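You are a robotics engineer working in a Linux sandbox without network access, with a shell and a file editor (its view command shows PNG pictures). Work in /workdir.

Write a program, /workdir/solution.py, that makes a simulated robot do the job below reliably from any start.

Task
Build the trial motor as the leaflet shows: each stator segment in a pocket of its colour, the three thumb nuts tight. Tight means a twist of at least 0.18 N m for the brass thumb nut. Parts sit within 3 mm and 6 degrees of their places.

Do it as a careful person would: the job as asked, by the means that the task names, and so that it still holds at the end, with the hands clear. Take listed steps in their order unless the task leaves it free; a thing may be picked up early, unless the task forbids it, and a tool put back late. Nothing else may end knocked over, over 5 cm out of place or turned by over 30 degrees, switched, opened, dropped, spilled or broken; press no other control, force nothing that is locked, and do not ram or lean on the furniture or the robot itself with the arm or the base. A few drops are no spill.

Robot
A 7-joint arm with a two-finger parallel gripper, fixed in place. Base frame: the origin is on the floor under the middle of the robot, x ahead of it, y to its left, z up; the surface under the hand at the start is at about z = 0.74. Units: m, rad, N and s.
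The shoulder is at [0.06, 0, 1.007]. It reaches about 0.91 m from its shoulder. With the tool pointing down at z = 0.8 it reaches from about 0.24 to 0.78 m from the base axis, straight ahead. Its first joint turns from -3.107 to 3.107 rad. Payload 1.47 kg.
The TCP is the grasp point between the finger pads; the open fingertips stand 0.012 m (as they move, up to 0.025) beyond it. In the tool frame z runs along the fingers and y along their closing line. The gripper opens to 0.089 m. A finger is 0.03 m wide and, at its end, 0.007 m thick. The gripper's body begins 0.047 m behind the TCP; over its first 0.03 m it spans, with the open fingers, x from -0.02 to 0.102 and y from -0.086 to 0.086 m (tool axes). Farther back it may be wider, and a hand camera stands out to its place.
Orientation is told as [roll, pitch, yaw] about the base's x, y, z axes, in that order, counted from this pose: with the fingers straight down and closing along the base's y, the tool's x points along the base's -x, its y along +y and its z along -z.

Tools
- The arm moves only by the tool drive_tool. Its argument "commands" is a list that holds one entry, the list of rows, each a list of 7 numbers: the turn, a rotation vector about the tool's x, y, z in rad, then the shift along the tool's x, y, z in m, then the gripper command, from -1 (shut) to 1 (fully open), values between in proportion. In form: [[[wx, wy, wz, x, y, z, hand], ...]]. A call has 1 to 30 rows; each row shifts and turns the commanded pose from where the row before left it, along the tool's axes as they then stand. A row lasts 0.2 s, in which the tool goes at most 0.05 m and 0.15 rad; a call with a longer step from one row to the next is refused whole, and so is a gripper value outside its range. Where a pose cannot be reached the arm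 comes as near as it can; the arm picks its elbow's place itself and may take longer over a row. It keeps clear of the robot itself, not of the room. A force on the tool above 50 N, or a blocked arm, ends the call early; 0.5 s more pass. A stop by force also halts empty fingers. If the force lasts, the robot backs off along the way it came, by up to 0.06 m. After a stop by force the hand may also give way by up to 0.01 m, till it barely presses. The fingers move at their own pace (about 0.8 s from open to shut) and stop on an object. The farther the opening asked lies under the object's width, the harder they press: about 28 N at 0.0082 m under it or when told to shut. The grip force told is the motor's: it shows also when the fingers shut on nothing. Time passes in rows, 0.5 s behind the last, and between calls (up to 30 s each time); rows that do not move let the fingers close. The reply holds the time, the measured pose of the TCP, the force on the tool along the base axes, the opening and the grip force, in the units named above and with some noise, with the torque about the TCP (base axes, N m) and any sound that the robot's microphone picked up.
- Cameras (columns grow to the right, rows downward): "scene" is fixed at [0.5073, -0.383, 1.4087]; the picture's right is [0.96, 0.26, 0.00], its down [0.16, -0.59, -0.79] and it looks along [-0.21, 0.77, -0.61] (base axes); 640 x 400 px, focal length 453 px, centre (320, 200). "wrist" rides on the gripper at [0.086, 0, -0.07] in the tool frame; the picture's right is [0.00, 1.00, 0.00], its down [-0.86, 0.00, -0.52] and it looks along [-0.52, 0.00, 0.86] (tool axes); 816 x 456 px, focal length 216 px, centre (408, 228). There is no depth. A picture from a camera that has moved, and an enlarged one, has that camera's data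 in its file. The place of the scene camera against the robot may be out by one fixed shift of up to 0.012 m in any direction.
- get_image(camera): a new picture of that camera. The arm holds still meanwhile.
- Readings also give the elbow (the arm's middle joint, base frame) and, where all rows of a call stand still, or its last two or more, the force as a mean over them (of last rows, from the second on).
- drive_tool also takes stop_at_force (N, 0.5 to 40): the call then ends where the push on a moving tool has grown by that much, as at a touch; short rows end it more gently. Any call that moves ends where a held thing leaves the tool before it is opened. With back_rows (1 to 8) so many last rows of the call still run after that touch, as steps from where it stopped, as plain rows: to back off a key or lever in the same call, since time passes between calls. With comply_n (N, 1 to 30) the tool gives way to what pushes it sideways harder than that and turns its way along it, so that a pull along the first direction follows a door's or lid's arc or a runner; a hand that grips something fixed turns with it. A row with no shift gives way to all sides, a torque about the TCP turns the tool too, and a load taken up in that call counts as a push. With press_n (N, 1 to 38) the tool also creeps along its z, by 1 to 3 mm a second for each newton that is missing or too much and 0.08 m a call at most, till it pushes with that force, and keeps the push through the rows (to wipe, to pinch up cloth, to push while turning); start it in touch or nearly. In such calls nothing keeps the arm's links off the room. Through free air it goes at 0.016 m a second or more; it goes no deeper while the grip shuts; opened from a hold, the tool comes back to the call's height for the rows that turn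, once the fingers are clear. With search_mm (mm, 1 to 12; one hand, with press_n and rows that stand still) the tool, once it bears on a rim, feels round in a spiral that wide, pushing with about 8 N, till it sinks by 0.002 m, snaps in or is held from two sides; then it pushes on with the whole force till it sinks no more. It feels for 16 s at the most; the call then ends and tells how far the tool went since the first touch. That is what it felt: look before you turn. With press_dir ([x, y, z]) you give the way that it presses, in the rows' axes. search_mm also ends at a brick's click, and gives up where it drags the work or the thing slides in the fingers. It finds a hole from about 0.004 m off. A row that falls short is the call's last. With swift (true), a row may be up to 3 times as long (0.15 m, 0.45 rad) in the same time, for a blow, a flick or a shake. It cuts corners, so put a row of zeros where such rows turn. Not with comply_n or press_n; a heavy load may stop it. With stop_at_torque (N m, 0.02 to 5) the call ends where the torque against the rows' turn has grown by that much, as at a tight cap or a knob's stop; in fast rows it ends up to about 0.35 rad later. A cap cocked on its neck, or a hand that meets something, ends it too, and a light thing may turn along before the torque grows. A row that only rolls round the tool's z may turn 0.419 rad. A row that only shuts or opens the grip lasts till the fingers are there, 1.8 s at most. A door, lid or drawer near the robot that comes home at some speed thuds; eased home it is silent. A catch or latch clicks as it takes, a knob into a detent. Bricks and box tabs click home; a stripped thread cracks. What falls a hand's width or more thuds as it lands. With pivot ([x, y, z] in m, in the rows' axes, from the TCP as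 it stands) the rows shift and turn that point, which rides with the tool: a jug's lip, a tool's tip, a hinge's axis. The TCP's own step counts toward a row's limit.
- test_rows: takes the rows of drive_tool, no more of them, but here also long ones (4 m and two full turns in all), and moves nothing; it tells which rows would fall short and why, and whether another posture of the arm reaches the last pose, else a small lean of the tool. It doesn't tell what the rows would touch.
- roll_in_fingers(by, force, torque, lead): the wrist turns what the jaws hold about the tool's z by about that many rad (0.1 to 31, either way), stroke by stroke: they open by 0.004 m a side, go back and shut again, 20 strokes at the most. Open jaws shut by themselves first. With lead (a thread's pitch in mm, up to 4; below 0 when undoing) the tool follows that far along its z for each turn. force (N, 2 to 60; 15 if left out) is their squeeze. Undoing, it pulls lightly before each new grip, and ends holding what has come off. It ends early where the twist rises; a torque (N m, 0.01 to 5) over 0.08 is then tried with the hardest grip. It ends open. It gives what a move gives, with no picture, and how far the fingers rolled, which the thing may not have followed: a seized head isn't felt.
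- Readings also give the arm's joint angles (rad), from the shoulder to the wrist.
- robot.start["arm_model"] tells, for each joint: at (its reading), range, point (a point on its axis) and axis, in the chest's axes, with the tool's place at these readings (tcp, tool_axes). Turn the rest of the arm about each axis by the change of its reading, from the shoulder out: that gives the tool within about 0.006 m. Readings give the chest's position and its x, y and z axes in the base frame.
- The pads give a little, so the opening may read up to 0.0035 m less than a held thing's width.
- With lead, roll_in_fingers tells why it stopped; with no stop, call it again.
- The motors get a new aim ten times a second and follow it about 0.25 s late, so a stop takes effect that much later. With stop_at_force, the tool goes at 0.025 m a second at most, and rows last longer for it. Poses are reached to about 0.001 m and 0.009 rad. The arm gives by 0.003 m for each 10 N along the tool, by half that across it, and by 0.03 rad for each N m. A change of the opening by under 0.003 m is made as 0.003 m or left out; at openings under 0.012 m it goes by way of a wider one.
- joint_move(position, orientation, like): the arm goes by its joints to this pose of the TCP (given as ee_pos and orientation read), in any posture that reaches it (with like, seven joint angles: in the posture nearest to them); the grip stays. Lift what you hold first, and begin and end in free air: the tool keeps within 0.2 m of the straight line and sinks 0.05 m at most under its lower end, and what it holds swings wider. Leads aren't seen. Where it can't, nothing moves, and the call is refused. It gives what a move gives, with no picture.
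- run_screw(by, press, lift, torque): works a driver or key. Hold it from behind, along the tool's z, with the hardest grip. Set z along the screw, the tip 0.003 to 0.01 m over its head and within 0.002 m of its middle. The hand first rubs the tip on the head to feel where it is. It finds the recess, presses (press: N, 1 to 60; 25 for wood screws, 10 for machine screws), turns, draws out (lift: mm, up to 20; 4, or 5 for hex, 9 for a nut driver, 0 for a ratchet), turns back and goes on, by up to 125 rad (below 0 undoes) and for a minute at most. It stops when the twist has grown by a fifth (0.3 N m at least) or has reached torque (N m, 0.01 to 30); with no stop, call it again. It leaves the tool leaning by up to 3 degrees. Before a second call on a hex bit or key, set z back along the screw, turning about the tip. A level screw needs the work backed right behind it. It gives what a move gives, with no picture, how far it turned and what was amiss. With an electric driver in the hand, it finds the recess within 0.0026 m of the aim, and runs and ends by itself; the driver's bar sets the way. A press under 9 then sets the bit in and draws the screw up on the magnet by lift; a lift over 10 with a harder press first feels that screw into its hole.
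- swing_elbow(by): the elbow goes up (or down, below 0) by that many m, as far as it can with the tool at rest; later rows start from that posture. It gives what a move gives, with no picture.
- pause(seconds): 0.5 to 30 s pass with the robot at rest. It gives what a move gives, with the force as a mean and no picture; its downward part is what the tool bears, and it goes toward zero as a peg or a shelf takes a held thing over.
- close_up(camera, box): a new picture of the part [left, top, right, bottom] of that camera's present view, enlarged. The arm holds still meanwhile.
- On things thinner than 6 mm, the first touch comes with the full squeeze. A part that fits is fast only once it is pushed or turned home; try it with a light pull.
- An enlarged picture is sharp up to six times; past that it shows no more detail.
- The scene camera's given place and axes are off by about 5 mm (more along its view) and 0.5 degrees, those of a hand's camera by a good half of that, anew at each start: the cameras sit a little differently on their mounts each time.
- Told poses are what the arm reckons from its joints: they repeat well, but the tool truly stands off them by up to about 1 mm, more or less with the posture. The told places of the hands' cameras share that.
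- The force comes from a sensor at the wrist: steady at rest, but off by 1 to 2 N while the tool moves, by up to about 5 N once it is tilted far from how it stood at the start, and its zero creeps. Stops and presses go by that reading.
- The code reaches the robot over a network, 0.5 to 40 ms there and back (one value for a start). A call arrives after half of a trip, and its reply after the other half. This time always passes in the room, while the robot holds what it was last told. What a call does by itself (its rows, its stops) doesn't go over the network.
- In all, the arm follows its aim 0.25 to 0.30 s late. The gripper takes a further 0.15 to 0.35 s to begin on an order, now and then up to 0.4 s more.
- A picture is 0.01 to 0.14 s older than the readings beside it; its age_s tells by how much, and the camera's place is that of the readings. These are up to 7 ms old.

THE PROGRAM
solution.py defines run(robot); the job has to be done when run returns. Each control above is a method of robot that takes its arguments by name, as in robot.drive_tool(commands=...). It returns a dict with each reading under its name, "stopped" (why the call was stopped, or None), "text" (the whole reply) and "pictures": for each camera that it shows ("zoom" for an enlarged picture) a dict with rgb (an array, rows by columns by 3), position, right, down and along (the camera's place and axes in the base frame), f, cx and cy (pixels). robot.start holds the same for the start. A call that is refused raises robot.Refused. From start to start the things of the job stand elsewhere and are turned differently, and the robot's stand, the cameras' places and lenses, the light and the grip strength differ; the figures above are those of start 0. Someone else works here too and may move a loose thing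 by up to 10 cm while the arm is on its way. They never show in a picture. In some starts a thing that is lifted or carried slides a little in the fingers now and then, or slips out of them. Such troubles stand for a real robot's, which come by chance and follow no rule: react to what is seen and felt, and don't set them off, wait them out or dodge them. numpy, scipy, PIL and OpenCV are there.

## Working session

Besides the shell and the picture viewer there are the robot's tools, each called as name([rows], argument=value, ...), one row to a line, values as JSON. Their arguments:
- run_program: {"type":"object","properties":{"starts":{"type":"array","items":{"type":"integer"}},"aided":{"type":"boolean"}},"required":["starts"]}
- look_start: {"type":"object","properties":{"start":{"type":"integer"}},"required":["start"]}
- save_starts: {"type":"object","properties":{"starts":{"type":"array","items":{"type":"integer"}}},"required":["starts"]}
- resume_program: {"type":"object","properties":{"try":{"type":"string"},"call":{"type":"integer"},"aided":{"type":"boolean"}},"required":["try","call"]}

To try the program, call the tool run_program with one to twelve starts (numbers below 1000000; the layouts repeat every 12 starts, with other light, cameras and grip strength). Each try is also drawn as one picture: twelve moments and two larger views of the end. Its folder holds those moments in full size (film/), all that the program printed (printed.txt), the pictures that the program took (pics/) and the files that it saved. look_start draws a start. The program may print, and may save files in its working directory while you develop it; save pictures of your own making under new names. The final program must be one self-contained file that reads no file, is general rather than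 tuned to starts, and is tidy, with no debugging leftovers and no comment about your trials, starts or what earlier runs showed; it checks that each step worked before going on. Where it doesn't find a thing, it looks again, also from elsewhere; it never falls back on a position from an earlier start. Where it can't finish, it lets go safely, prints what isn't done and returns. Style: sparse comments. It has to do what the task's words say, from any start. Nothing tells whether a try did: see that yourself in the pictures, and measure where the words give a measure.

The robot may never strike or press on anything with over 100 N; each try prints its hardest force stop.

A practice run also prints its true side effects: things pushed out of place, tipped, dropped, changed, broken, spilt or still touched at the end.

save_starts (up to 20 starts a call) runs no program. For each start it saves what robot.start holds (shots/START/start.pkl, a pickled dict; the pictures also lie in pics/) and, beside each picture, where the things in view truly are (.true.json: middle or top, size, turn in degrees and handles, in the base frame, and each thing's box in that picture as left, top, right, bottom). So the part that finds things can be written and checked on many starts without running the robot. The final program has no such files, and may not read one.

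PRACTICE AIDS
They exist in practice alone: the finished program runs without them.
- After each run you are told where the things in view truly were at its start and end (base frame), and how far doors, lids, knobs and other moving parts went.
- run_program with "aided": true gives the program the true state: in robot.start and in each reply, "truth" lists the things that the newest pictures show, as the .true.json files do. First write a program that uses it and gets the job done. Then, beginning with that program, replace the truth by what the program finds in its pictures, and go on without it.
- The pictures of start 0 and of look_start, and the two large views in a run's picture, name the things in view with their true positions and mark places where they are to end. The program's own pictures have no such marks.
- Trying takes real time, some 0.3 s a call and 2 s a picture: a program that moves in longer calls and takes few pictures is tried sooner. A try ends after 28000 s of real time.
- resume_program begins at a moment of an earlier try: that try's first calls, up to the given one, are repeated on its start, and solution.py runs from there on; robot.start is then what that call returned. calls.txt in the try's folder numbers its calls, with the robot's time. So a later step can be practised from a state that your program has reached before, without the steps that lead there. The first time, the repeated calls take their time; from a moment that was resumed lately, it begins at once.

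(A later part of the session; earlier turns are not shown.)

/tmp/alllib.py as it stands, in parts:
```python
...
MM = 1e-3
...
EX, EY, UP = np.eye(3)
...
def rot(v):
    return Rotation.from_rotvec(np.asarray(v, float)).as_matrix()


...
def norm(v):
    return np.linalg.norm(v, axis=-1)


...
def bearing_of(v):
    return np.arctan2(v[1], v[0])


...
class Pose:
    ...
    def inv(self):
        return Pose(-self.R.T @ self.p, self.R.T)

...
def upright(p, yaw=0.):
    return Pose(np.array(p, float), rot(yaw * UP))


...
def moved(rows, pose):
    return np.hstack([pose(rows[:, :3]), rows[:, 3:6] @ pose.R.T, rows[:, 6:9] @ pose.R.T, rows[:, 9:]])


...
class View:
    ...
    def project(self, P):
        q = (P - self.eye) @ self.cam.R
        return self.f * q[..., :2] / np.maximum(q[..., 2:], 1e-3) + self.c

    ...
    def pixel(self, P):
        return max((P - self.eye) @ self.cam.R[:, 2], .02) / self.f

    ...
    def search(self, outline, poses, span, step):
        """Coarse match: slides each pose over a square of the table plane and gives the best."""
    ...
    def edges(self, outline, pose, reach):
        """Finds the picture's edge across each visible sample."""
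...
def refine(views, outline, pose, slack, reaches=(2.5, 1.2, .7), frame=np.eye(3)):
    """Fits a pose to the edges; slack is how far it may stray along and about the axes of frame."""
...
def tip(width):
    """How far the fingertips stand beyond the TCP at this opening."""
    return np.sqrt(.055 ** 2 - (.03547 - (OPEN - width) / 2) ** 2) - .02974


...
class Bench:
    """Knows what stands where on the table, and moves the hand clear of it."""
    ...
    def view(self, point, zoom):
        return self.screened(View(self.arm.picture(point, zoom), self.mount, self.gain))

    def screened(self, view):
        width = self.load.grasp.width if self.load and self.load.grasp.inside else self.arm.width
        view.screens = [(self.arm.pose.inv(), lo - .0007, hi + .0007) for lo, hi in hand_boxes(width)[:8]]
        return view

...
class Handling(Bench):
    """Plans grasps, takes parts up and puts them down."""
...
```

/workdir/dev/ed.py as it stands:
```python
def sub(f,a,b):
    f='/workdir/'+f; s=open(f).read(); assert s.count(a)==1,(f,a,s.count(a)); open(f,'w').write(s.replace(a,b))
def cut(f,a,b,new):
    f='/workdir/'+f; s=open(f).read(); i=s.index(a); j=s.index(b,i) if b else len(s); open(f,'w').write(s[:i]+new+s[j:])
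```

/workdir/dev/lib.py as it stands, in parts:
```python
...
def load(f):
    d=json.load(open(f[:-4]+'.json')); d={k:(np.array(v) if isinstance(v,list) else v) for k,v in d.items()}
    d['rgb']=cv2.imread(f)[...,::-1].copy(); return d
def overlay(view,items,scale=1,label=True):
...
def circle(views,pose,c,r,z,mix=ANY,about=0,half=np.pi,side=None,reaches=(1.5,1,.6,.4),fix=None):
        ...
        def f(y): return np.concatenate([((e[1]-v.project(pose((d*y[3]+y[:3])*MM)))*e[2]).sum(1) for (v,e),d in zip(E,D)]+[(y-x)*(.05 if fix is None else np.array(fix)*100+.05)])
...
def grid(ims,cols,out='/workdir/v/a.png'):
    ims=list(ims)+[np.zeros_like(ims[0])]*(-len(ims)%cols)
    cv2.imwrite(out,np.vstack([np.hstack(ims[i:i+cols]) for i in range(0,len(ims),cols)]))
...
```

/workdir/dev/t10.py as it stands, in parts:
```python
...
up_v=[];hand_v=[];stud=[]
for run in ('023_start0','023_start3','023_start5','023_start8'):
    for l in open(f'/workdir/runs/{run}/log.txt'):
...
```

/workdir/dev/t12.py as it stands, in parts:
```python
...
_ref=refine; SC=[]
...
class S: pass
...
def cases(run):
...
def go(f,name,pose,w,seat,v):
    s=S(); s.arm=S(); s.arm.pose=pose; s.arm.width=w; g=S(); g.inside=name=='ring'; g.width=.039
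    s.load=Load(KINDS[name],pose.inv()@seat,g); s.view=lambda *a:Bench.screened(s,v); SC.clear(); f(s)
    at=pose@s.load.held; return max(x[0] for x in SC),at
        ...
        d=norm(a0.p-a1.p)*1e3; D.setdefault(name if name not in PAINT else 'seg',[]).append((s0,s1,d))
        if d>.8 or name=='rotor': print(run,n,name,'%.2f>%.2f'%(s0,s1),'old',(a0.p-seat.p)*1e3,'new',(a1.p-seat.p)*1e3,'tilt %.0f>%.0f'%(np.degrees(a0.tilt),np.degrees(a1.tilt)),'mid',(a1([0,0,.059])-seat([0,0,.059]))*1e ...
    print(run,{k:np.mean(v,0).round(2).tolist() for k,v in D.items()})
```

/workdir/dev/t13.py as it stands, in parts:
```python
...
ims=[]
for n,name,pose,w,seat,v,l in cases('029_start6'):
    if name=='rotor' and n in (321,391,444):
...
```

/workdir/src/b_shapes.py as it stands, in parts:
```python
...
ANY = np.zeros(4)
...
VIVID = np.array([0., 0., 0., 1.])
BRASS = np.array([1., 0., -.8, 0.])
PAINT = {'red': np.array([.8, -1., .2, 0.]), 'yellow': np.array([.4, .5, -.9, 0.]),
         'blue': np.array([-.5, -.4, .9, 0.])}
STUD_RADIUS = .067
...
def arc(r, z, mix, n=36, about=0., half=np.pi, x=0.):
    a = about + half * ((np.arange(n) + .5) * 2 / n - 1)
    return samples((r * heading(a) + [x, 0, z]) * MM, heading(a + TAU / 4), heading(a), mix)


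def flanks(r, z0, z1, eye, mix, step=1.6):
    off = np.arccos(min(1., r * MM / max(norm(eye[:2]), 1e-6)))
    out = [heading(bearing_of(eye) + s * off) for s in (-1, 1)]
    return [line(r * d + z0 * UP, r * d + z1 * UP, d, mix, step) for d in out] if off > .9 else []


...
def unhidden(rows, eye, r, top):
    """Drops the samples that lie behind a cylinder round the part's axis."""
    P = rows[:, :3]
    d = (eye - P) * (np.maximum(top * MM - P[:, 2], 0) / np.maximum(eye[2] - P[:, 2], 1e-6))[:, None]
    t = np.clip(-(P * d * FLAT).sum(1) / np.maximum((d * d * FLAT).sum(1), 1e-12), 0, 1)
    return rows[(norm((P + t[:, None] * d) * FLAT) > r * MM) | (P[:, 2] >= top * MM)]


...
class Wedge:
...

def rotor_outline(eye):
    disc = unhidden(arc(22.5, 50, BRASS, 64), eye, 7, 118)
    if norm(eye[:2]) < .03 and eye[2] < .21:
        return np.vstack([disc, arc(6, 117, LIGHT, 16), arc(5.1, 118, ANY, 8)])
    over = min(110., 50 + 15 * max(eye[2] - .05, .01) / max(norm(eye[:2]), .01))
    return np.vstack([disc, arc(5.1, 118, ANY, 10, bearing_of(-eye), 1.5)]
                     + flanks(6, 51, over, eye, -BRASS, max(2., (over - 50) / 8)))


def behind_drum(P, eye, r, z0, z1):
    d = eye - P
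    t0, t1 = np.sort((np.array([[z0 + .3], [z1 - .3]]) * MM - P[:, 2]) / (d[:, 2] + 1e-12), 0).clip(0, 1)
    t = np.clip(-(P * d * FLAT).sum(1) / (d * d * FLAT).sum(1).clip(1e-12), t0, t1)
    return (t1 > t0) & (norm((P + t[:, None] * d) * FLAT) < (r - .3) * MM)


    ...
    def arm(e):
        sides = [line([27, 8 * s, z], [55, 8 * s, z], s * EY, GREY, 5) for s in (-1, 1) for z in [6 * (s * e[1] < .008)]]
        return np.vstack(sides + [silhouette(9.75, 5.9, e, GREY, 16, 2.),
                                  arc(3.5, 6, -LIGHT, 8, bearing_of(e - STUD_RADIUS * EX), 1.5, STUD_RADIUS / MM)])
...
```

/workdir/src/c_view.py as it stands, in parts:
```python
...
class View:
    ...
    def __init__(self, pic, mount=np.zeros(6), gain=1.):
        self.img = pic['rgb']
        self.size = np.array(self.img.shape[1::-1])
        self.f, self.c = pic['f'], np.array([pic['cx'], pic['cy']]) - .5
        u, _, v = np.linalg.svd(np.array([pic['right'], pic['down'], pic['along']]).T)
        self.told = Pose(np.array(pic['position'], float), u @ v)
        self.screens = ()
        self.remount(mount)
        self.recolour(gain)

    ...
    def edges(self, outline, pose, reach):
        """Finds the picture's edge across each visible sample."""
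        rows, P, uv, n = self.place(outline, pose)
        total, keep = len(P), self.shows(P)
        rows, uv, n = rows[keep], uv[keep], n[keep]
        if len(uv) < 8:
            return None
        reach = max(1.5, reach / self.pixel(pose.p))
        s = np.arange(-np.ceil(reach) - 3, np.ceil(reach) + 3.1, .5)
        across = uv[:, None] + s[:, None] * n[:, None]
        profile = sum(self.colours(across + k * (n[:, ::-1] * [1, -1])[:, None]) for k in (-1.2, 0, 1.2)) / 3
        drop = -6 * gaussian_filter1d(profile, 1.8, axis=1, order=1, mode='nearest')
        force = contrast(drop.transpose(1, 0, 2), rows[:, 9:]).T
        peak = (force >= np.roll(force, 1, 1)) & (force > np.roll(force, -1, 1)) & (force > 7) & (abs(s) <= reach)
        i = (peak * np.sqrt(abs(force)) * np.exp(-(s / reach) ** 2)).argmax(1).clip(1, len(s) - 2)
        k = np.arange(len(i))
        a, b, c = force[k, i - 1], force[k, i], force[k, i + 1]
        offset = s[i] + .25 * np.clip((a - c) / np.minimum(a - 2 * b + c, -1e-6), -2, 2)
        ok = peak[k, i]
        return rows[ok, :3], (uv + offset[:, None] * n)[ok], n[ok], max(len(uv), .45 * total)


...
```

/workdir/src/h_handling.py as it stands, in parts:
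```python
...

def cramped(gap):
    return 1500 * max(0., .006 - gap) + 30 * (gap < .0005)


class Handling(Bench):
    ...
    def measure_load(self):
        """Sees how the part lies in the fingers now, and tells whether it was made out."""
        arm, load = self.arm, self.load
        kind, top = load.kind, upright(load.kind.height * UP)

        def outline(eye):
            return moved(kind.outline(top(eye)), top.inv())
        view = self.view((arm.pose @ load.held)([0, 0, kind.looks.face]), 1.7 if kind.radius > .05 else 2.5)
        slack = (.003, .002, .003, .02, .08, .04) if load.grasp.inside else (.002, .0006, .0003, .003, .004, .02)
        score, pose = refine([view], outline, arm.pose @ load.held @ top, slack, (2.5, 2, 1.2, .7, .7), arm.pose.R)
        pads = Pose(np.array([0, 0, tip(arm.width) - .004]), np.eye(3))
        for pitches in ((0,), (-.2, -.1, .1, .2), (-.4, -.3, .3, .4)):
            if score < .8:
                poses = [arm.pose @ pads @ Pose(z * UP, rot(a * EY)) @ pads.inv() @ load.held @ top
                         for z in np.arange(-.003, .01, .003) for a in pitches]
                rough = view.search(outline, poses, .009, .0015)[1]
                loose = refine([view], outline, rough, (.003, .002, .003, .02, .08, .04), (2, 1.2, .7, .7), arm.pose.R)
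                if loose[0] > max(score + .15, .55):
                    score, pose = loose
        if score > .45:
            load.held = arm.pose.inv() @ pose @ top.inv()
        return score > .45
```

```bash
cd /workdir/dev && cat > t14.py <<'E'
from t12 import *
ims=[]
for run in ('029_start6','023_start5','029_start7','023_start8','029_start1','029_start11'):
  for n,name,pose,w,seat,v,l in cases(run):
    if name=='rotor':
        s,a=go(Handling.measure_load,name,pose,w,seat,v)
        im=overlay(v,[(rotor_outline,a,'')],1,False)[:, 250:570].copy()
        tr=re.sub(r'.*true-est','',l).strip() if 'true' in l else ''
        cv2.putText(im,'%s %d s%.2f t%.0f'%(run[4:],n,s,np.degrees(a.tilt)),(3,15),0,.45,(255,255,255),1)
        cv2.putText(im,tr[-12:],(3,32),0,.45,(255,255,255),1)
        ims.append(im); print(run,n,'%.2f'%s,np.degrees(a.tilt).round(1),np.degrees(pose.tilt).round(1),w,tr)
grid(ims,6)
E
python3 t14.py
```

```text
029_start6 321 0.56 18.7 60.0 0.0116 [ 2.4  5.7 -1.9] yaw -108.0 tilt 20
029_start6 360 0.61 20.2 59.9 0.0116 [ 3.4  6.  -3.5] yaw 73.0 tilt 21
029_start6 391 0.78 14.6 60.0 0.0116 [ 2.4  4.6 -3.5] yaw -107.0 tilt 15
029_start6 444 0.61 1.7 59.9 0.0116 [ 1.7  4.3 -3.4] yaw 72.0 tilt 14
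029_start6 506 0.73 0.7 60.3 0.0116 [ 2.9  2.5 -4.3] yaw -4.0 tilt 12
029_start6 560 0.61 21.7 60.0 0.0116 [4.  2.9 0.6] yaw 175.0 tilt 21
029_start6 608 0.61 18.0 59.8 0.0116 [ 4.1  2.4 -0.7] yaw -5.0 tilt 19
023_start5 311 0.73 2.6 60.4 0.0115 [-0.1 -0.8  0.1] yaw 3.0 tilt 16
023_start5 328 1.00 0.0 0.1 0.0115 [-0.9 -0.8  0.1] yaw -11.0 tilt 0
029_start7 325 1.00 0.0 0.2 0.012 [-0.6 -1.1  0.5] yaw -102.0 tilt 0
023_start8 352 1.00 0.0 0.2 0.0121 [ 1.2 -0.2  0.1] yaw 43.0 tilt 0
029_start1 358 0.89 0.2 19.7 0.012 [-0.3  0.9  0.3] yaw -55.0 tilt 0
029_start11 350 0.92 0.0 20.3 0.012199999999999999 [ 0.7 -0.5  0.2] yaw 69.0 tilt 0
```

View /workdir/v/a.png

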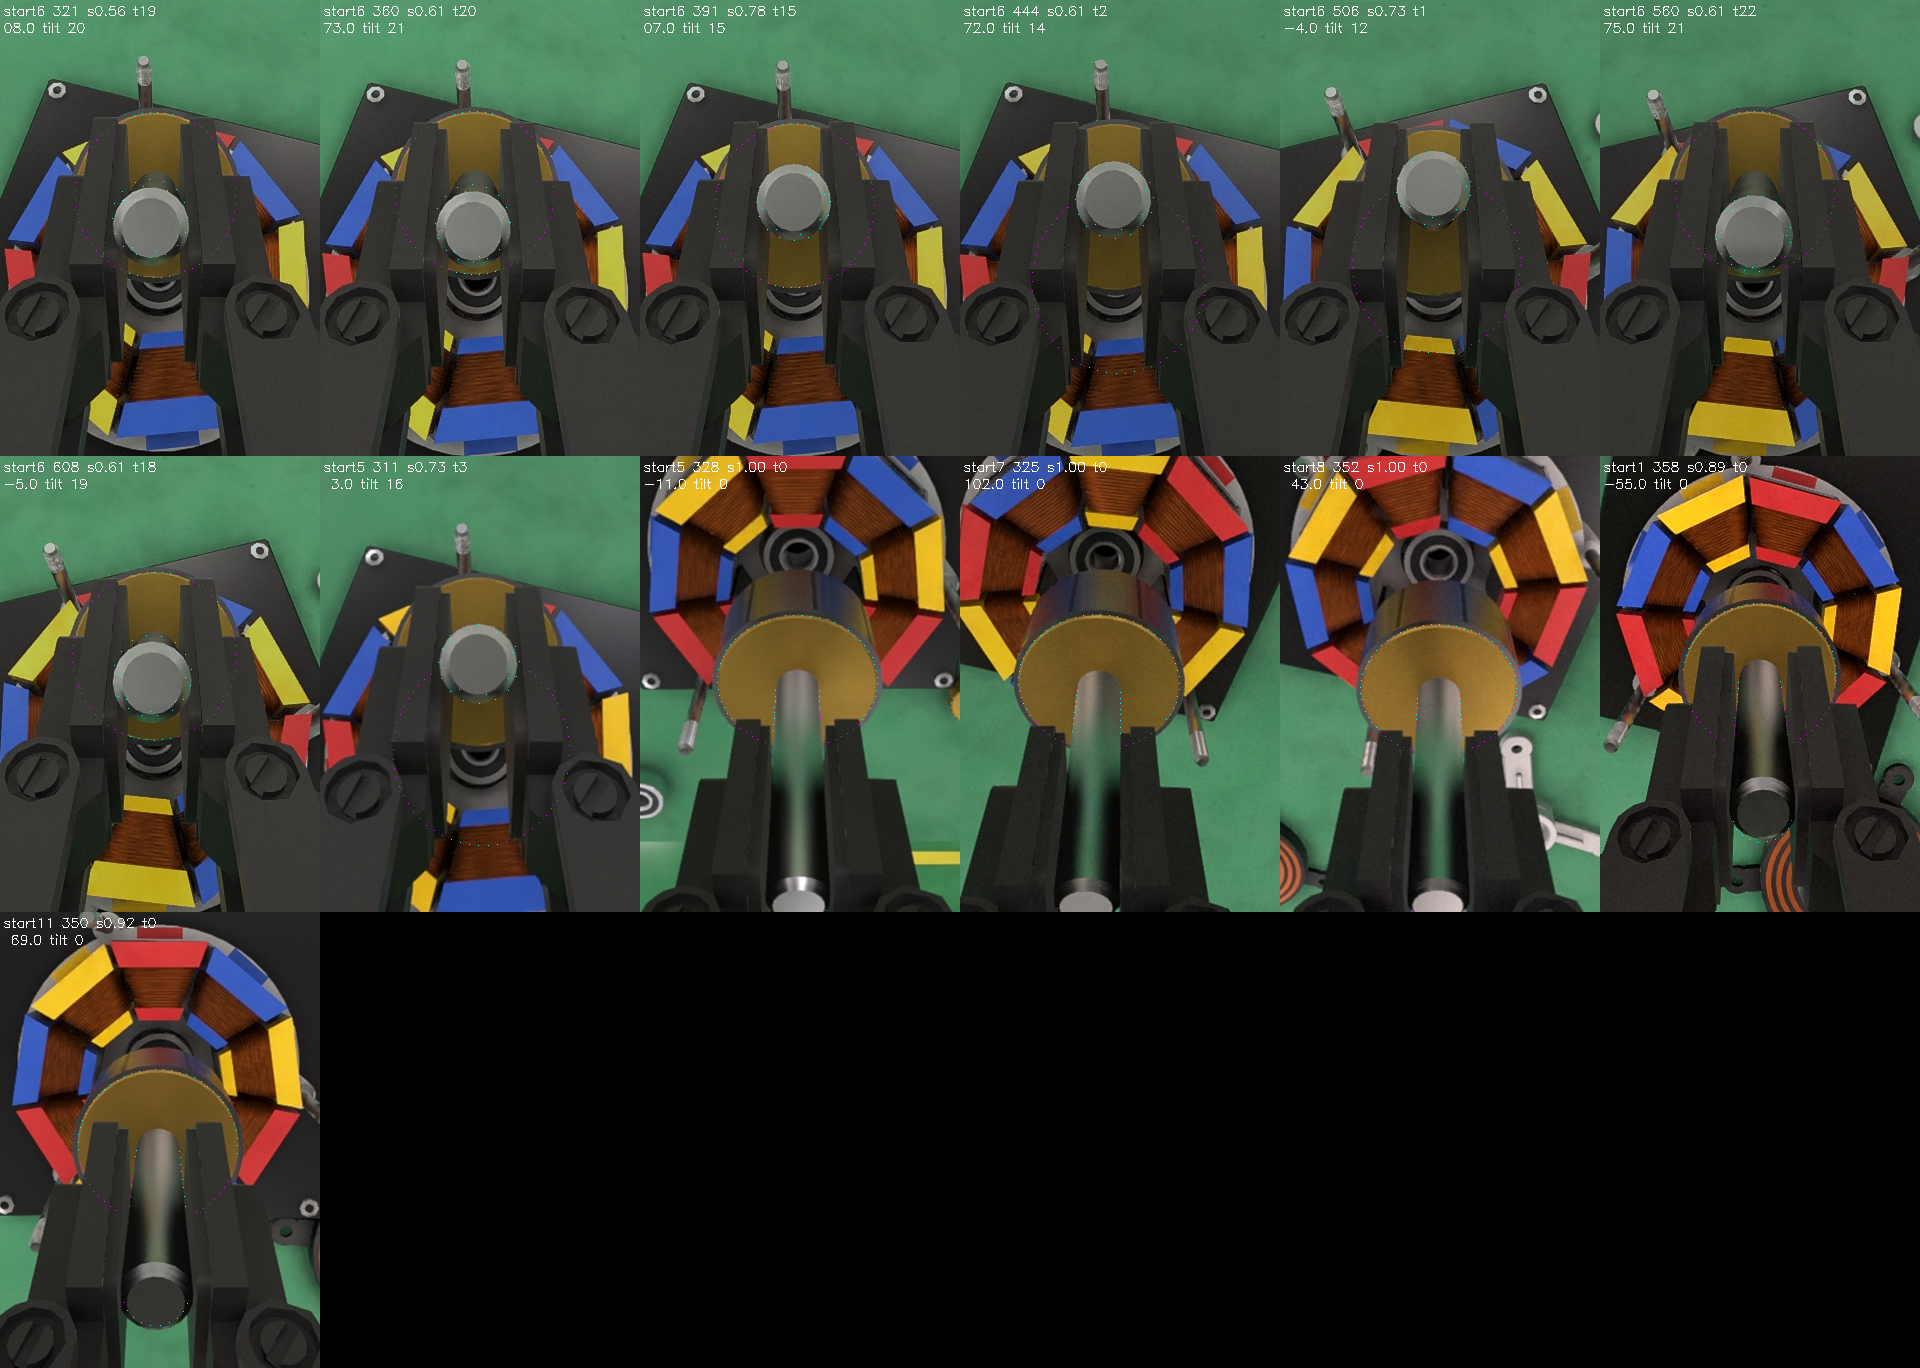

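```bash
cd /workdir/dev && cat > /tmp/e1.py <<'E'
from ed import *
cut('b_shapes.py','def rotor_outline(eye):','def behind_drum','''def rotor_outline(eye):
    end_on = norm(eye[:2]) < .03 and eye[2] < .21
    disc = unhidden(arc(22.5, 50, BRASS, 100 if end_on else 64), eye, 7, 118)
    if end_on:
        return np.vstack([disc, arc(6, 117, ANY, 14), arc(4.7, 118, ANY, 6)])
    over = min(110., 50 + 15 * max(eye[2] - .05, .01) / max(norm(eye[:2]), .01))
    return np.vstack([disc, arc(5.1, 118, ANY, 10, bearing_of(-eye), 1.5)]
                     + flanks(6, 51, over, eye, -BRASS, max(2., (over - 50) / 8)))


''')
sub('h_handling.py','''        for pitches in ((0,), (-.2, -.1, .1, .2), (-.4, -.3, .3, .4)):
            if score < .8:
                poses = [arm.pose @ pads @ Pose(z * UP, rot(a * EY)) @ pads.inv() @ load.held @ top
                         for z in np.arange(-.003, .01, .003) for a in pitches]
''','''        for most in (0., .2, .45):
            if score < .8:
                poses = [arm.pose @ pads @ Pose(z * UP, rot(a * EY)) @ pads.inv() @ load.held @ top
                         for z in np.arange(-.003, .01, .003) for a in np.linspace(-most, most, 1 + 2 * int(most * max(10, kind.height / .003)))]
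''')
E
cat ed.py; PYTHONPATH=. python3 /tmp/e1.py && time python3 t14.py
```

```text
def sub(f,a,b):
    f='/workdir/'+f; s=open(f).read(); assert s.count(a)==1,(f,a,s.count(a)); open(f,'w').write(s.replace(a,b))
def cut(f,a,b,new):
    f='/workdir/'+f; s=open(f).read(); i=s.index(a); j=s.index(b,i) if b else len(s); open(f,'w').write(s[:i]+new+s[j:])Traceback (most recent call last):
  File "/tmp/e1.py", line 2, in <module>
    cut('b_shapes.py','def rotor_outline(eye):','def behind_drum','''def rotor_outline(eye):
    ~~~^^^^^^^^^^^^^^^^^^^^^^^^^^^^^^^^^^^^^^^^^^^^^^^^^^^^^^^^^^^^^^^^^^^^^^^^^^^^^^^^^^^^^
        end_on = norm(eye[:2]) < .03 and eye[2] < .21
        ^^^^^^^^^^^^^^^^^^^^^^^^^^^^^^^^^^^^^^^^^^^^^
    ...<7 lines>...
    
    
    ''')
    ^^^^
  File "/workdir/dev/ed.py", line 4, in cut
    f='/workdir/'+f; s=open(f).read(); i=s.index(a); j=s.index(b,i) if b else len(s); open(f,'w').write(s[:i]+new+s[j:])
                       ~~~~^^^
FileNotFoundError: [Errno 2] No such file or directory: '/workdir/b_shapes.py'
```

```bash
cd /workdir/dev && sed -i "s#f='/workdir/'+f;#f='/workdir/'+('src/'+f if '/' not in f else f);#" ed.py && PYTHONPATH=. python3 /tmp/e1.py && time python3 t14.py
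```

```text
029_start6 321 0.57 18.6 60.0 0.0116 [ 2.4  5.7 -1.9] yaw -108.0 tilt 20
029_start6 360 0.61 19.9 59.9 0.0116 [ 3.4  6.  -3.5] yaw 73.0 tilt 21
029_start6 391 0.61 13.4 60.0 0.0116 [ 2.4  4.6 -3.5] yaw -107.0 tilt 15
029_start6 444 0.54 0.0 59.9 0.0116 [ 1.7  4.3 -3.4] yaw 72.0 tilt 14
029_start6 506 0.72 11.8 60.3 0.0116 [ 2.9  2.5 -4.3] yaw -4.0 tilt 12
029_start6 560 0.69 21.5 60.0 0.0116 [4.  2.9 0.6] yaw 175.0 tilt 21
029_start6 608 0.61 17.7 59.8 0.0116 [ 4.1  2.4 -0.7] yaw -5.0 tilt 19
023_start5 311 0.56 3.4 60.4 0.0115 [-0.1 -0.8  0.1] yaw 3.0 tilt 16
023_start5 328 1.00 0.0 0.1 0.0115 [-0.9 -0.8  0.1] yaw -11.0 tilt 0
029_start7 325 1.00 0.0 0.2 0.012 [-0.6 -1.1  0.5] yaw -102.0 tilt 0
023_start8 352 1.00 0.0 0.2 0.0121 [ 1.2 -0.2  0.1] yaw 43.0 tilt 0
029_start1 358 0.89 0.2 19.7 0.012 [-0.3  0.9  0.3] yaw -55.0 tilt 0
029_start11 350 0.92 0.0 20.3 0.012199999999999999 [ 0.7 -0.5  0.2] yaw 69.0 tilt 0
real	0m9.411s
user	0m9.312s
sys	0m0.248s
```

```bash
cd /workdir/dev && cat > t13.py <<'E'
from t12 import *
ims=[]
for run,ns_ in (('029_start6',(321,391,444,560)),('023_start5',(311,))):
  for n,name,pose,w,seat,v,l in cases(run):
    if name=='rotor' and n in ns_:
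        s,a=go(Handling.measure_load,name,pose,w,seat,v)
        im=overlay(v,[(rotor_outline,a,'')],3,False)
        P,uv,nn,tot=v.edges(rotor_outline,a,.7*MM)
        miss=((uv-v.project(a(P)))*nn).sum(1)
        for u,m in zip(uv,miss): cv2.circle(im,tuple(((u+.5)*3-.5).round().astype(int).tolist()),3,(0,0,255) if abs(m)>1.3*max(.7,.3*MM/v.pixel(a([0,0,.118]))) else (0,255,0),1)
        print(n,s,tot,len(uv),v.pixel(a([0,0,.118]))*1e3,v.pixel(a([0,0,.05]))*1e3,a.inv()(v.eye)*1e3)
        ims.append(im[280:920,1010:1410])
grid(ims,5)
E
python3 t13.py
```

```text
321 0.5740740740740741 54.0 31 0.1560947860640525 0.2801576744442385 [  6.46   6.12 205.1 ]
391 0.6111111111111112 54.0 30 0.16051380813306335 0.28261719605836083 [ -2.02  -3.22 206.35]
444 0.5370370370370371 35.550000000000004 2 0.15748378599132506 0.26813192905743655 [-17.84 -27.2  197.06]
560 0.6853582554517134 48.15 33 0.15395444046847775 0.2795361050093178 [ 13.74   6.17 203.27]
311 0.5609492988133765 46.35 25 0.15146665102801665 0.2651007786697543 [ -9.17 -14.18 200.55]
```

View /workdir/v/a.png

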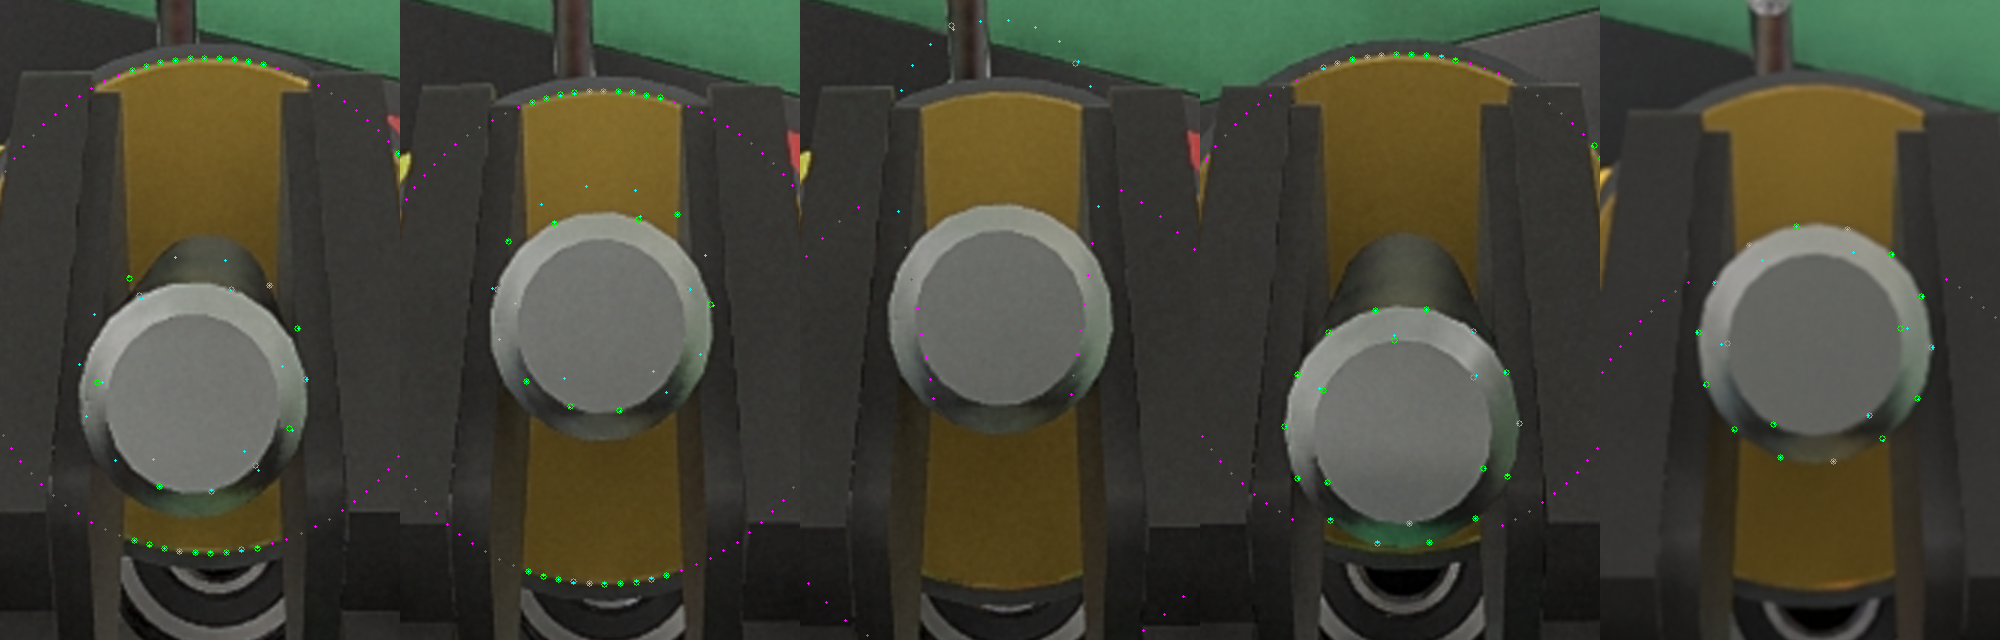

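```bash
cd /workdir/dev && cat > /tmp/e1.py <<'E'
from ed import *
sub('b_shapes.py',"return np.vstack([disc, arc(6, 117, ANY, 14), arc(4.7, 118, ANY, 6)])","return np.vstack([disc, arc(6, 117, STEEL, 18)])")
sub('b_shapes.py',"BRASS = np.array([1., 0., -.8, 0.])\n","BRASS = np.array([1., 0., -.8, 0.])\nSTEEL = np.array([-.3, 0., 1., -.5])\n")
sub('c_view.py',"        self.screens = ()\n","        self.screens, self.least_shown = (), .45\n")
sub('c_view.py',"max(len(uv), .45 * total)","max(len(uv), self.least_shown * total)")
sub('h_handling.py',"        slack = (.003, .002, .003, .02, .08, .04) if load","        view.least_shown = .3\n        slack = (.003, .002, .003, .02, .08, .04) if load")
E
PYTHONPATH=. python3 /tmp/e1.py && time python3 t14.py; python3 t13.py
```

```text
029_start6 321 0.74 8.5 60.0 0.0116 [ 2.4  5.7 -1.9] yaw -108.0 tilt 20
029_start6 360 0.72 19.9 59.9 0.0116 [ 3.4  6.  -3.5] yaw 73.0 tilt 21
029_start6 391 1.00 14.5 60.0 0.0116 [ 2.4  4.6 -3.5] yaw -107.0 tilt 15
029_start6 444 1.00 14.1 59.9 0.0116 [ 1.7  4.3 -3.4] yaw 72.0 tilt 14
029_start6 506 0.84 0.8 60.3 0.0116 [ 2.9  2.5 -4.3] yaw -4.0 tilt 12
029_start6 560 0.76 22.0 60.0 0.0116 [4.  2.9 0.6] yaw 175.0 tilt 21
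029_start6 608 0.74 17.7 59.8 0.0116 [ 4.1  2.4 -0.7] yaw -5.0 tilt 19
023_start5 311 0.86 3.4 60.4 0.0115 [-0.1 -0.8  0.1] yaw 3.0 tilt 16
023_start5 328 1.00 0.0 0.1 0.0115 [-0.9 -0.8  0.1] yaw -11.0 tilt 0
029_start7 325 1.00 0.0 0.2 0.012 [-0.6 -1.1  0.5] yaw -102.0 tilt 0
023_start8 352 1.00 0.0 0.2 0.0121 [ 1.2 -0.2  0.1] yaw 43.0 tilt 0
029_start1 358 0.89 0.2 19.7 0.012 [-0.3  0.9  0.3] yaw -55.0 tilt 0
029_start11 350 0.92 0.0 20.3 0.012199999999999999 [ 0.7 -0.5  0.2] yaw 69.0 tilt 0
321 0.7368421052631579 37 23 0.1562638591184737 0.27447082844197795 [ -2.45  -5.32 205.76]
391 1.0 38 38 0.16017234047023177 0.2829327205871784 [ -0.02  -0.64 206.59]
444 1.0 38 38 0.158555418688824 0.2805468471699015 [ -0.54  -1.72 205.94]
560 0.7619047619047619 31.5 24 0.1644453959599579 0.290163217686672 [ 14.88   6.31 208.85]
311 0.8580858085808581 30.299999999999997 26 0.15156570249513812 0.2651678562110736 [ -9.23 -14.24 200.58]
real	0m8.074s
user	0m8.083s
sys	0m0.192s
```

View /workdir/v/a.png

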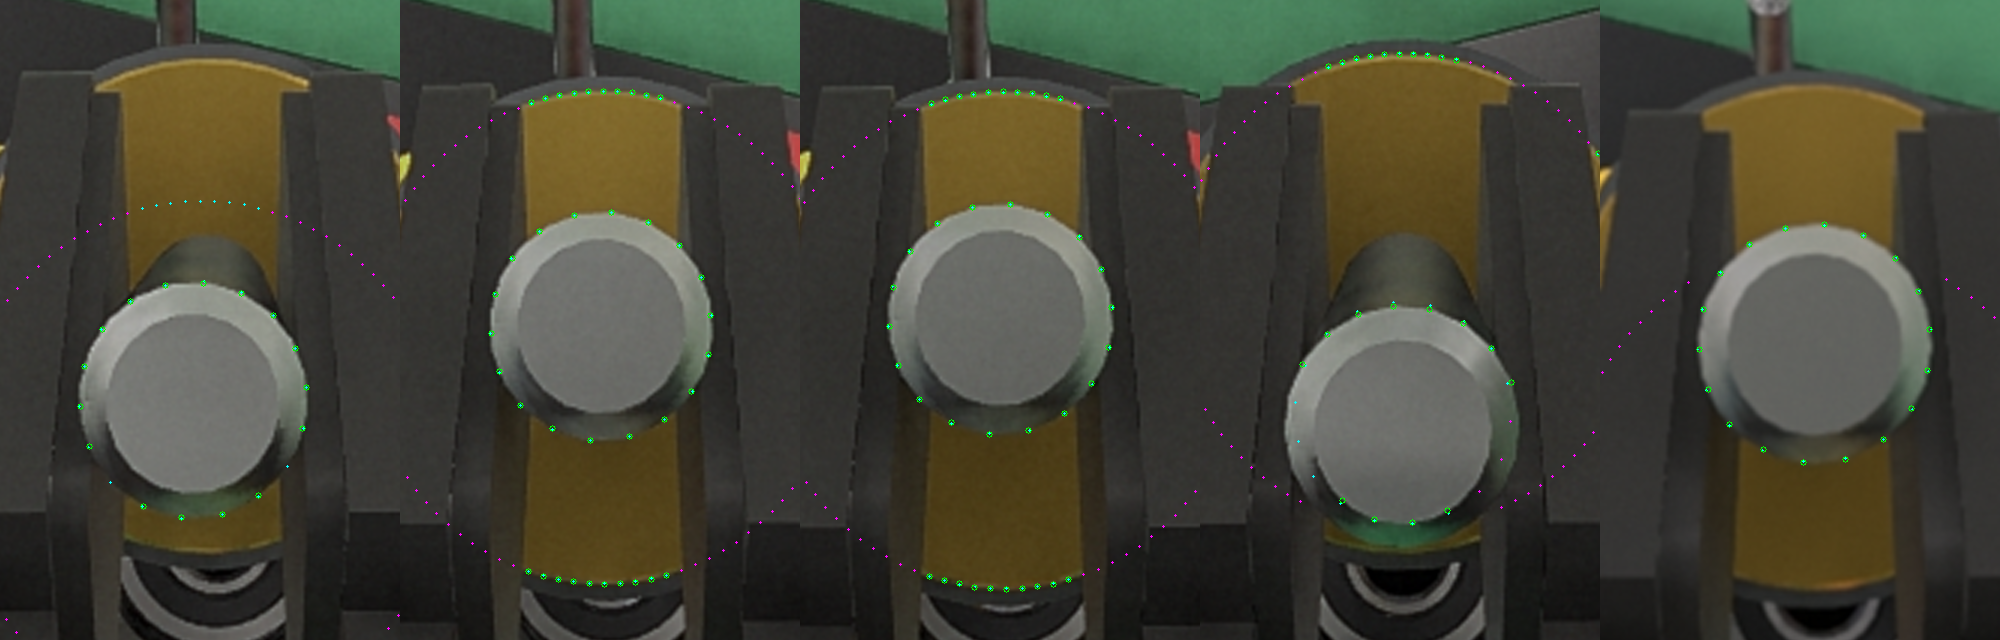

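```bash
cd /workdir/dev && cat > /tmp/e1.py <<'E'
from ed import *
cut('b_shapes.py','def rotor_outline(eye):','    over = min(110','''def rotor_outline(eye):
    if norm(eye[:2]) < .035 and eye[2] < .215:
        return np.vstack([unhidden(arc(22.5, 50, np.array([-.7, 2., -1.3, 0.]), 140), eye, 6.5, 118), arc(6, 117, STEEL, 16)])
    disc = unhidden(arc(22.5, 50, BRASS, 64), eye, 7, 118)
''')
sub('b_shapes.py',"STEEL = np.array([-.3, 0., 1., -.5])","STEEL = np.array([-.5, 0., .8, -.5])")
E
PYTHONPATH=. python3 /tmp/e1.py && time python3 t14.py; python3 t13.py
```

```text
029_start6 321 0.73 18.6 60.0 0.0116 [ 2.4  5.7 -1.9] yaw -108.0 tilt 20
029_start6 360 0.49 0.0 59.9 0.0116 [ 3.4  6.  -3.5] yaw 73.0 tilt 21
029_start6 391 0.92 14.6 60.0 0.0116 [ 2.4  4.6 -3.5] yaw -107.0 tilt 15
029_start6 444 0.46 0.0 59.9 0.0116 [ 1.7  4.3 -3.4] yaw 72.0 tilt 14
029_start6 506 0.69 0.8 60.3 0.0116 [ 2.9  2.5 -4.3] yaw -4.0 tilt 12
029_start6 560 0.49 0.0 60.0 0.0116 [4.  2.9 0.6] yaw 175.0 tilt 21
029_start6 608 0.62 5.9 59.8 0.0116 [ 4.1  2.4 -0.7] yaw -5.0 tilt 19
023_start5 311 0.52 0.0 60.4 0.0115 [-0.1 -0.8  0.1] yaw 3.0 tilt 16
023_start5 328 1.00 0.0 0.1 0.0115 [-0.9 -0.8  0.1] yaw -11.0 tilt 0
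029_start7 325 1.00 0.0 0.2 0.012 [-0.6 -1.1  0.5] yaw -102.0 tilt 0
023_start8 352 1.00 0.0 0.2 0.0121 [ 1.2 -0.2  0.1] yaw 43.0 tilt 0
029_start1 358 0.89 0.2 19.7 0.012 [-0.3  0.9  0.3] yaw -55.0 tilt 0
029_start11 350 0.92 0.0 20.3 0.012199999999999999 [ 0.7 -0.5  0.2] yaw 69.0 tilt 0
321 0.7264957264957266 46.8 33 0.15619072076429194 0.2802505562291091 [  5.96   6.45 205.16]
391 0.9188034188034189 46.8 43 0.1602275080270989 0.2829989649058873 [  0.01  -0.6  206.63]
444 0.4583333333333333 40.199999999999996 0 0.15748378599132506 0.26813192905743655 [-17.84 -27.2  197.06]
560 0.49382716049382713 40.199999999999996 2 0.16202512613685402 0.27302700641005084 [-29.74 -13.44 199.37]
311 0.52 39.9 1 0.15345536842967594 0.26362209640313344 [-16.41 -25.82 195.73]
real	0m8.643s
user	0m8.665s
sys	0m0.180s
```

```bash
cd /workdir/dev && cat > t15.py <<'E'
from t12 import *
for run in ('029_start6','023_start5'):
  for n,name,pose,w,seat,v,l in cases(run):
    if name=='rotor' and pose.tilt>.5:
        s=S(); s.arm=S(); s.arm.pose=pose; s.arm.width=w; s.load=None; v=Bench.screened(s,v); v.least_shown=.3
        held=pose.inv()@seat; top=upright(.118*UP)
        outline=lambda eye: moved(rotor_outline(top(eye)),top.inv())
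        pads = Pose(np.array([0, 0, tip(w) - .004]), np.eye(3))
        out=[]
        for a in np.arange(-.45,.46,.025):
            poses=[pose@pads@Pose(z*UP,rot(a*EY))@pads.inv()@held@top for z in np.arange(-.003,.01,.003)]
            r,p=v.search(outline,poses,.009,.0015)
            sc,q=_ref([v],outline,p,(.003,.002,.003,.02,.08,.04),(2,1.2,.7,.7),pose.R)
            out.append((a,r,sc,np.degrees(q.tilt),(pose.inv()@q@top.inv())([0,0,.077])*1e3))
        print(n,l.strip()[-8:],'held77',held([0,0,.077])*1e3,'pads',pads.p*1e3)
        print('   rough',' '.join('%.2f:%.2f>%.2f(%.0f)'%o[:4] for o in sorted(out,key=lambda o:-o[1])[:5]))
        print('   fine ',' '.join('%.2f:%.2f>%.2f(%.0f)%s'%o for o in sorted(out,key=lambda o:-o[2])[:3]))
E
python3 t15.py
```

```text
Traceback (most recent call last):
  File "/workdir/dev/t15.py", line 13, in <module>
    sc,q=_ref([v],outline,p,(.003,.002,.003,.02,.08,.04),(2,1.2,.7,.7),pose.R)
         ^^^^
NameError: name '_ref' is not defined
```

```bash
cd /workdir/dev && sed -i 's/^from t12 import \*/from t12 import *\nfrom t12 import _ref/' t15.py && python3 t15.py
```

```text
321  tilt 20 held77 [-4.44  0.85 20.93] pads [ 0.    0.   21.17]
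   rough 0.33:0.28>0.73(19) 0.35:0.27>0.90(20) 0.05:0.27>0.00(3) -0.30:0.27>0.62(16) 0.30:0.26>0.73(19)
   fine  0.35:0.27>0.90(20)[-6.97  0.56 20.2 ] 0.38:0.20>0.90(20)[-6.98  0.56 20.21] 0.30:0.26>0.73(19)[-6.47  0.7  20.58]
360  tilt 21 held77 [-4.08  0.29 20.5 ] pads [ 0.    0.   21.17]
   rough -0.27:0.27>0.49(16) -0.30:0.26>0.49(16) -0.25:0.25>0.53(15) -0.07:0.25>0.44(4) -0.32:0.24>0.58(18)
   fine  0.35:0.22>0.90(21)[-7.43  0.24 22.1 ] 0.38:0.18>0.88(21)[-7.44  0.23 22.11] 0.33:0.24>0.73(20)[-7.    0.13 22.45]
391  tilt 15 held77 [-4.01  0.55 19.68] pads [ 0.    0.   21.17]
   rough 0.25:0.29>0.92(15) -0.25:0.28>0.58(14) 0.23:0.28>0.92(15) -0.22:0.28>0.41(13) 0.28:0.27>0.92(15)
   fine  0.23:0.28>0.92(15)[-7.47  0.27 21.65] 0.25:0.29>0.92(15)[-7.47  0.27 21.65] 0.28:0.27>0.92(15)[-7.47  0.27 21.65]
444  tilt 14 held77 [-2.74  0.1  18.84] pads [ 0.    0.   21.17]
   rough -0.22:0.28>0.50(13) -0.20:0.27>0.46(13) -0.02:0.26>0.30(1) -0.25:0.26>0.42(14) 0.25:0.26>0.90(14)
   fine  0.23:0.26>0.92(14)[-6.49  0.22 21.6 ] 0.25:0.26>0.90(14)[-6.46  0.21 21.58] 0.28:0.23>0.90(14)[-6.51  0.2  21.63]
506  tilt 12 held77 [-2.63  0.08 20.44] pads [ 0.    0.   21.17]
   rough 0.00:0.31>0.69(1) -0.05:0.29>0.37(3) -0.07:0.29>0.35(3) -0.02:0.27>0.33(2) 0.23:0.26>0.92(12)
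   fine  0.18:0.17>0.92(12)[-6.89  0.2  21.35] 0.20:0.23>0.92(12)[-6.99  0.19 21.44] 0.23:0.26>0.92(12)[-7.04  0.19 21.5 ]
560  tilt 21 held77 [-4.68  1.11 19.55] pads [ 0.    0.   21.17]
   rough -0.17:0.25>0.49(8) -0.15:0.25>0.49(8) -0.42:0.25>0.58(24) -0.12:0.25>0.50(7) -0.45:0.24>0.65(25)
   fine  0.33:0.20>0.77(20)[-4.13  0.76 19.05] 0.35:0.20>0.75(22)[-5.49  0.76 19.69] 0.30:0.20>0.71(19)[-3.82  0.97 19.84]
608  tilt 19 held77 [-1.74  0.16 17.31] pads [ 0.    0.   21.17]
   rough -0.12:0.26>0.62(6) -0.10:0.26>0.62(5) -0.15:0.25>0.62(7) -0.07:0.25>0.32(4) 0.30:0.23>0.77(18)
   fine  0.33:0.21>0.90(19)[-4.06  0.86 18.07] 0.28:0.20>0.77(18)[-3.66  0.67 18.47] 0.30:0.23>0.77(18)[-3.71  0.89 18.54]
311  tilt 16 held77 [-3.41  0.01 19.95] pads [ 0.    0.   21.16]
   rough -0.12:0.29>0.58(8) -0.10:0.28>0.50(5) -0.07:0.27>0.52(4) -0.27:0.26>0.45(16) -0.30:0.26>0.54(16)
   fine  0.25:0.21>0.96(16)[-5.16  0.07 23.73] 0.28:0.21>0.96(16)[-5.08  0.07 23.65] 0.23:0.19>0.77(15)[-4.73 -0.08 24.16]
```

```bash
cd /workdir/dev && cat > /tmp/e1.py <<'E'
from ed import *
cut('h_handling.py','        pads = Pose(np.array([0, 0, tip(arm.width) - .004])','        if score > .45:','''        pads = upright((tip(arm.width) - .004) * UP)
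        steps, to_beat = int(max(4, kind.height / .007)), max(score + .15, .55)
        for pitch in sorted(np.linspace(-.44, .44, 2 * steps + 1), key=abs):
            if score > .8:
                break
            poses = [arm.pose @ pads @ Pose(z * UP, rot(pitch * EY)) @ pads.inv() @ load.held @ top for z in np.arange(-.003, .01, .003)]
            slid = refine([view], outline, view.search(outline, poses, .009, .0015)[1], LOOSE_HOLD, (2, 1.2, .7, .7), arm.pose.R)
            if slid[0] > to_beat:
                score, pose = slid
                to_beat = score + .02
''')
sub('h_handling.py',"slack = (.003, .002, .003, .02, .08, .04) if load.grasp.inside else (.002, .0006, .0003, .003, .004, .02)","slack = LOOSE_HOLD if load.grasp.inside else FIRM_HOLD")
sub('h_handling.py',"def cramped(gap):","FIRM_HOLD = (.002, .0006, .0003, .003, .004, .02)\nLOOSE_HOLD = (.003, .002, .003, .02, .08, .04)\n\n\ndef cramped(gap):")
E
PYTHONPATH=. python3 /tmp/e1.py && time python3 t14.py; time python3 t12.py 029_start6 029_start1 029_start7 029_start11 023_start5 023_start8 023_start0 023_start3| grep -v rotor.0
```

```text
029_start6 321 0.90 19.7 60.0 0.0116 [ 2.4  5.7 -1.9] yaw -108.0 tilt 20
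029_start6 360 0.73 19.9 59.9 0.0116 [ 3.4  6.  -3.5] yaw 73.0 tilt 21
029_start6 391 0.92 14.6 60.0 0.0116 [ 2.4  4.6 -3.5] yaw -107.0 tilt 15
029_start6 444 0.90 14.1 59.9 0.0116 [ 1.7  4.3 -3.4] yaw 72.0 tilt 14
029_start6 506 0.92 11.7 60.3 0.0116 [ 2.9  2.5 -4.3] yaw -4.0 tilt 12
029_start6 560 0.75 21.5 60.0 0.0116 [4.  2.9 0.6] yaw 175.0 tilt 21
029_start6 608 0.90 18.7 59.8 0.0116 [ 4.1  2.4 -0.7] yaw -5.0 tilt 19
023_start5 311 0.96 15.8 60.4 0.0115 [-0.1 -0.8  0.1] yaw 3.0 tilt 16
023_start5 328 1.00 0.0 0.1 0.0115 [-0.9 -0.8  0.1] yaw -11.0 tilt 0
029_start7 325 1.00 0.0 0.2 0.012 [-0.6 -1.1  0.5] yaw -102.0 tilt 0
023_start8 352 1.00 0.0 0.2 0.0121 [ 1.2 -0.2  0.1] yaw 43.0 tilt 0
029_start1 358 0.89 0.2 19.7 0.012 [-0.3  0.9  0.3] yaw -55.0 tilt 0
029_start11 350 0.92 0.0 20.3 0.012199999999999999 [ 0.7 -0.5  0.2] yaw 69.0 tilt 0
029_start6 97 red 0.78>0.84 old [-0.73  1.16  1.68] new [ 0.66 -0.12  0.11] tilt 0>0 mid [ 0.58 -0.07  0.11] [-0.1 -0.1 -0.6] yaw -45.0 tilt 0
029_start6 226 yellow 0.79>0.86 old [-0.68 -2.18  2.03] new [ 0.05 -4.22  0.91] tilt 0>1 mid [-0.1  -2.93  0.9 ] [0.1 1.2 0.2] yaw 115.0 tilt 0
029_start6 {'bearing': [0.95, 0.95, 0.03], 'seg': [0.79, 0.85, 0.55], 'rotor': [0.37, 0.86, 22.38]}
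029_start1 419 spacer 0.76>0.96 old [-0.14 -2.37  0.16] new [-0.45 -0.39  2.3 ] tilt 0>0 mid [-0.36 -0.72  2.3 ] 
029_start1 569 nut 0.75>0.83 old [-0.47 -3.28 -0.71] new [-0.35 -2.5  -0.04] tilt 1>0 mid [-0.31 -2.51 -0.04] 
029_start1 {'bearing': [0.95, 0.95, 0.03], 'seg': [0.81, 0.84, 0.09], 'rotor': [0.83, 0.89, 0.35], 'ring': [0.98, 1.0, 0.0], 'spacer': [0.84, 0.9, 0.98], 'shield': [0.76, 0.8, 0.02], 'nut': [0.77, 0.82, 0.35]}
029_start7 205 yellow 0.87>0.84 old [ 1.22 -0.69  1.29] new [ 1.52 -1.03  0.12] tilt 1>0 mid [ 1.51 -0.9   0.12] [-0.5  0.3 -0.4] yaw 115.0 tilt 0
029_start7 291 blue 0.82>0.87 old [-0.05 -0.61  1.69] new [-0.01 -1.39  0.17] tilt 1>0 mid [-0.04 -1.35  0.17] [-0.9  0.  -0.6] yaw -85.0 tilt 0
029_start7 325 rotor 1.00>1.00 old [ 0.4  -0.37  0.12] new [ 0.39 -0.37  0.06] tilt 0>0 mid [ 0.4  -0.35  0.06] [-0.6 -1.1  0.5] yaw -102.0 tilt 0
029_start7 414 spacer 0.91>0.86 old [ 2.18 -0.67  1.95] new [ 0.8  -0.16  0.1 ] tilt 0>0 mid [ 0.78 -0.15  0.1 ] 
029_start7 {'bearing': [0.94, 0.94, 0.01], 'seg': [0.81, 0.84, 0.39], 'rotor': [1.0, 1.0, 0.06], 'ring': [0.91, 0.92, 0.0], 'spacer': [0.96, 0.95, 0.8], 'shield': [0.82, 0.83, 0.05], 'nut': [0.81, 0.85, 0.19]}
029_start11 {'bearing': [0.94, 0.94, 0.03], 'seg': [0.79, 0.86, 0.14], 'rotor': [0.92, 0.92, 0.25], 'ring': [0.86, 0.86, 0.0], 'spacer': [0.96, 0.98, 0.02], 'shield': [0.91, 0.92, 0.01], 'nut': [0.8, 0.82, 0.02]}
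023_start5 328 rotor 1.00>1.00 old [ 0.24  0.17 -0.18] new [ 0.28  0.18 -0.11] tilt 0>0 mid [ 0.28  0.18 -0.11] [-0.9 -0.8  0.1] yaw -11.0 tilt 0
023_start5 {'bearing': [0.94, 0.94, 0.02], 'seg': [0.78, 0.82, 0.04], 'rotor': [0.64, 0.98, 11.74], 'ring': [0.94, 0.95, 0.0], 'spacer': [0.94, 0.95, 0.03], 'shield': [0.83, 0.88, 0.0], 'nut': [0.8, 0.83, 0.03]}
023_start8 352 rotor 1.00>1.00 old [ 0.38 -1.27 -0.24] new [ 0.39 -1.23 -0.13] tilt 0>0 mid [ 0.38 -1.23 -0.13] [ 1.2 -0.2  0.1] yaw 43.0 tilt 0
023_start8 {'bearing': [0.95, 0.95, 0.02], 'seg': [0.79, 0.83, 0.12], 'rotor': [1.0, 1.0, 0.11], 'ring': [0.94, 0.95, 0.01], 'spacer': [0.94, 0.95, 0.02], 'shield': [0.83, 0.84, 0.02], 'nut': [0.79, 0.82, 0.12]}
023_start0 201 blue 0.80>0.81 old [-0.6  -1.05  1.64] new [-0.31 -3.06  0.17] tilt 1>0 mid [-0.37 -2.95  0.17] [-0.8  0.3  0.2] yaw -85.0 tilt 0
023_start0 260 rotor 1.00>0.80 old [-0.8  -1.61 -3.37] new [-2.54 -0.04 -0.08] tilt 1>0 mid [-2.44  0.04 -0.08] [ 0.1  0.1 -0.2] yaw 88.0 tilt 0
023_start0 460 nut 0.85>0.88 old [ 0.53 -2.67 -2.59] new [-1.23 -0.45 -0.15] tilt 2>0 mid [-1.21 -0.48 -0.15] 
023_start0 {'bearing': [0.95, 0.95, 0.03], 'seg': [0.78, 0.83, 0.37], 'rotor': [1.0, 0.8, 4.03], 'ring': [0.94, 0.95, 0.0], 'spacer': [0.98, 0.98, 0.03], 'shield': [0.68, 0.71, 0.0], 'nut': [0.78, 0.81, 1.27]}
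023_start3 433 nut 0.85>0.89 old [-1.73  0.42 -2.07] new [ 0.11 -0.29 -0.19] tilt 1>0 mid [ 0.06 -0.26 -0.19] 
023_start3 {'bearing': [0.94, 0.94, 0.02], 'seg': [0.76, 0.83, 0.08], 'rotor': [0.95, 1.0, 0.23], 'ring': [0.91, 0.92, 0.0], 'spacer': [0.92, 0.94, 0.02], 'shield': [0.75, 0.77, 0.27], 'nut': [0.77, 0.8, 0.94]}
real	0m10.046s
user	0m10.006s
sys	0m0.236s

real	0m31.357s
user	0m30.927s
sys	0m0.456s
```

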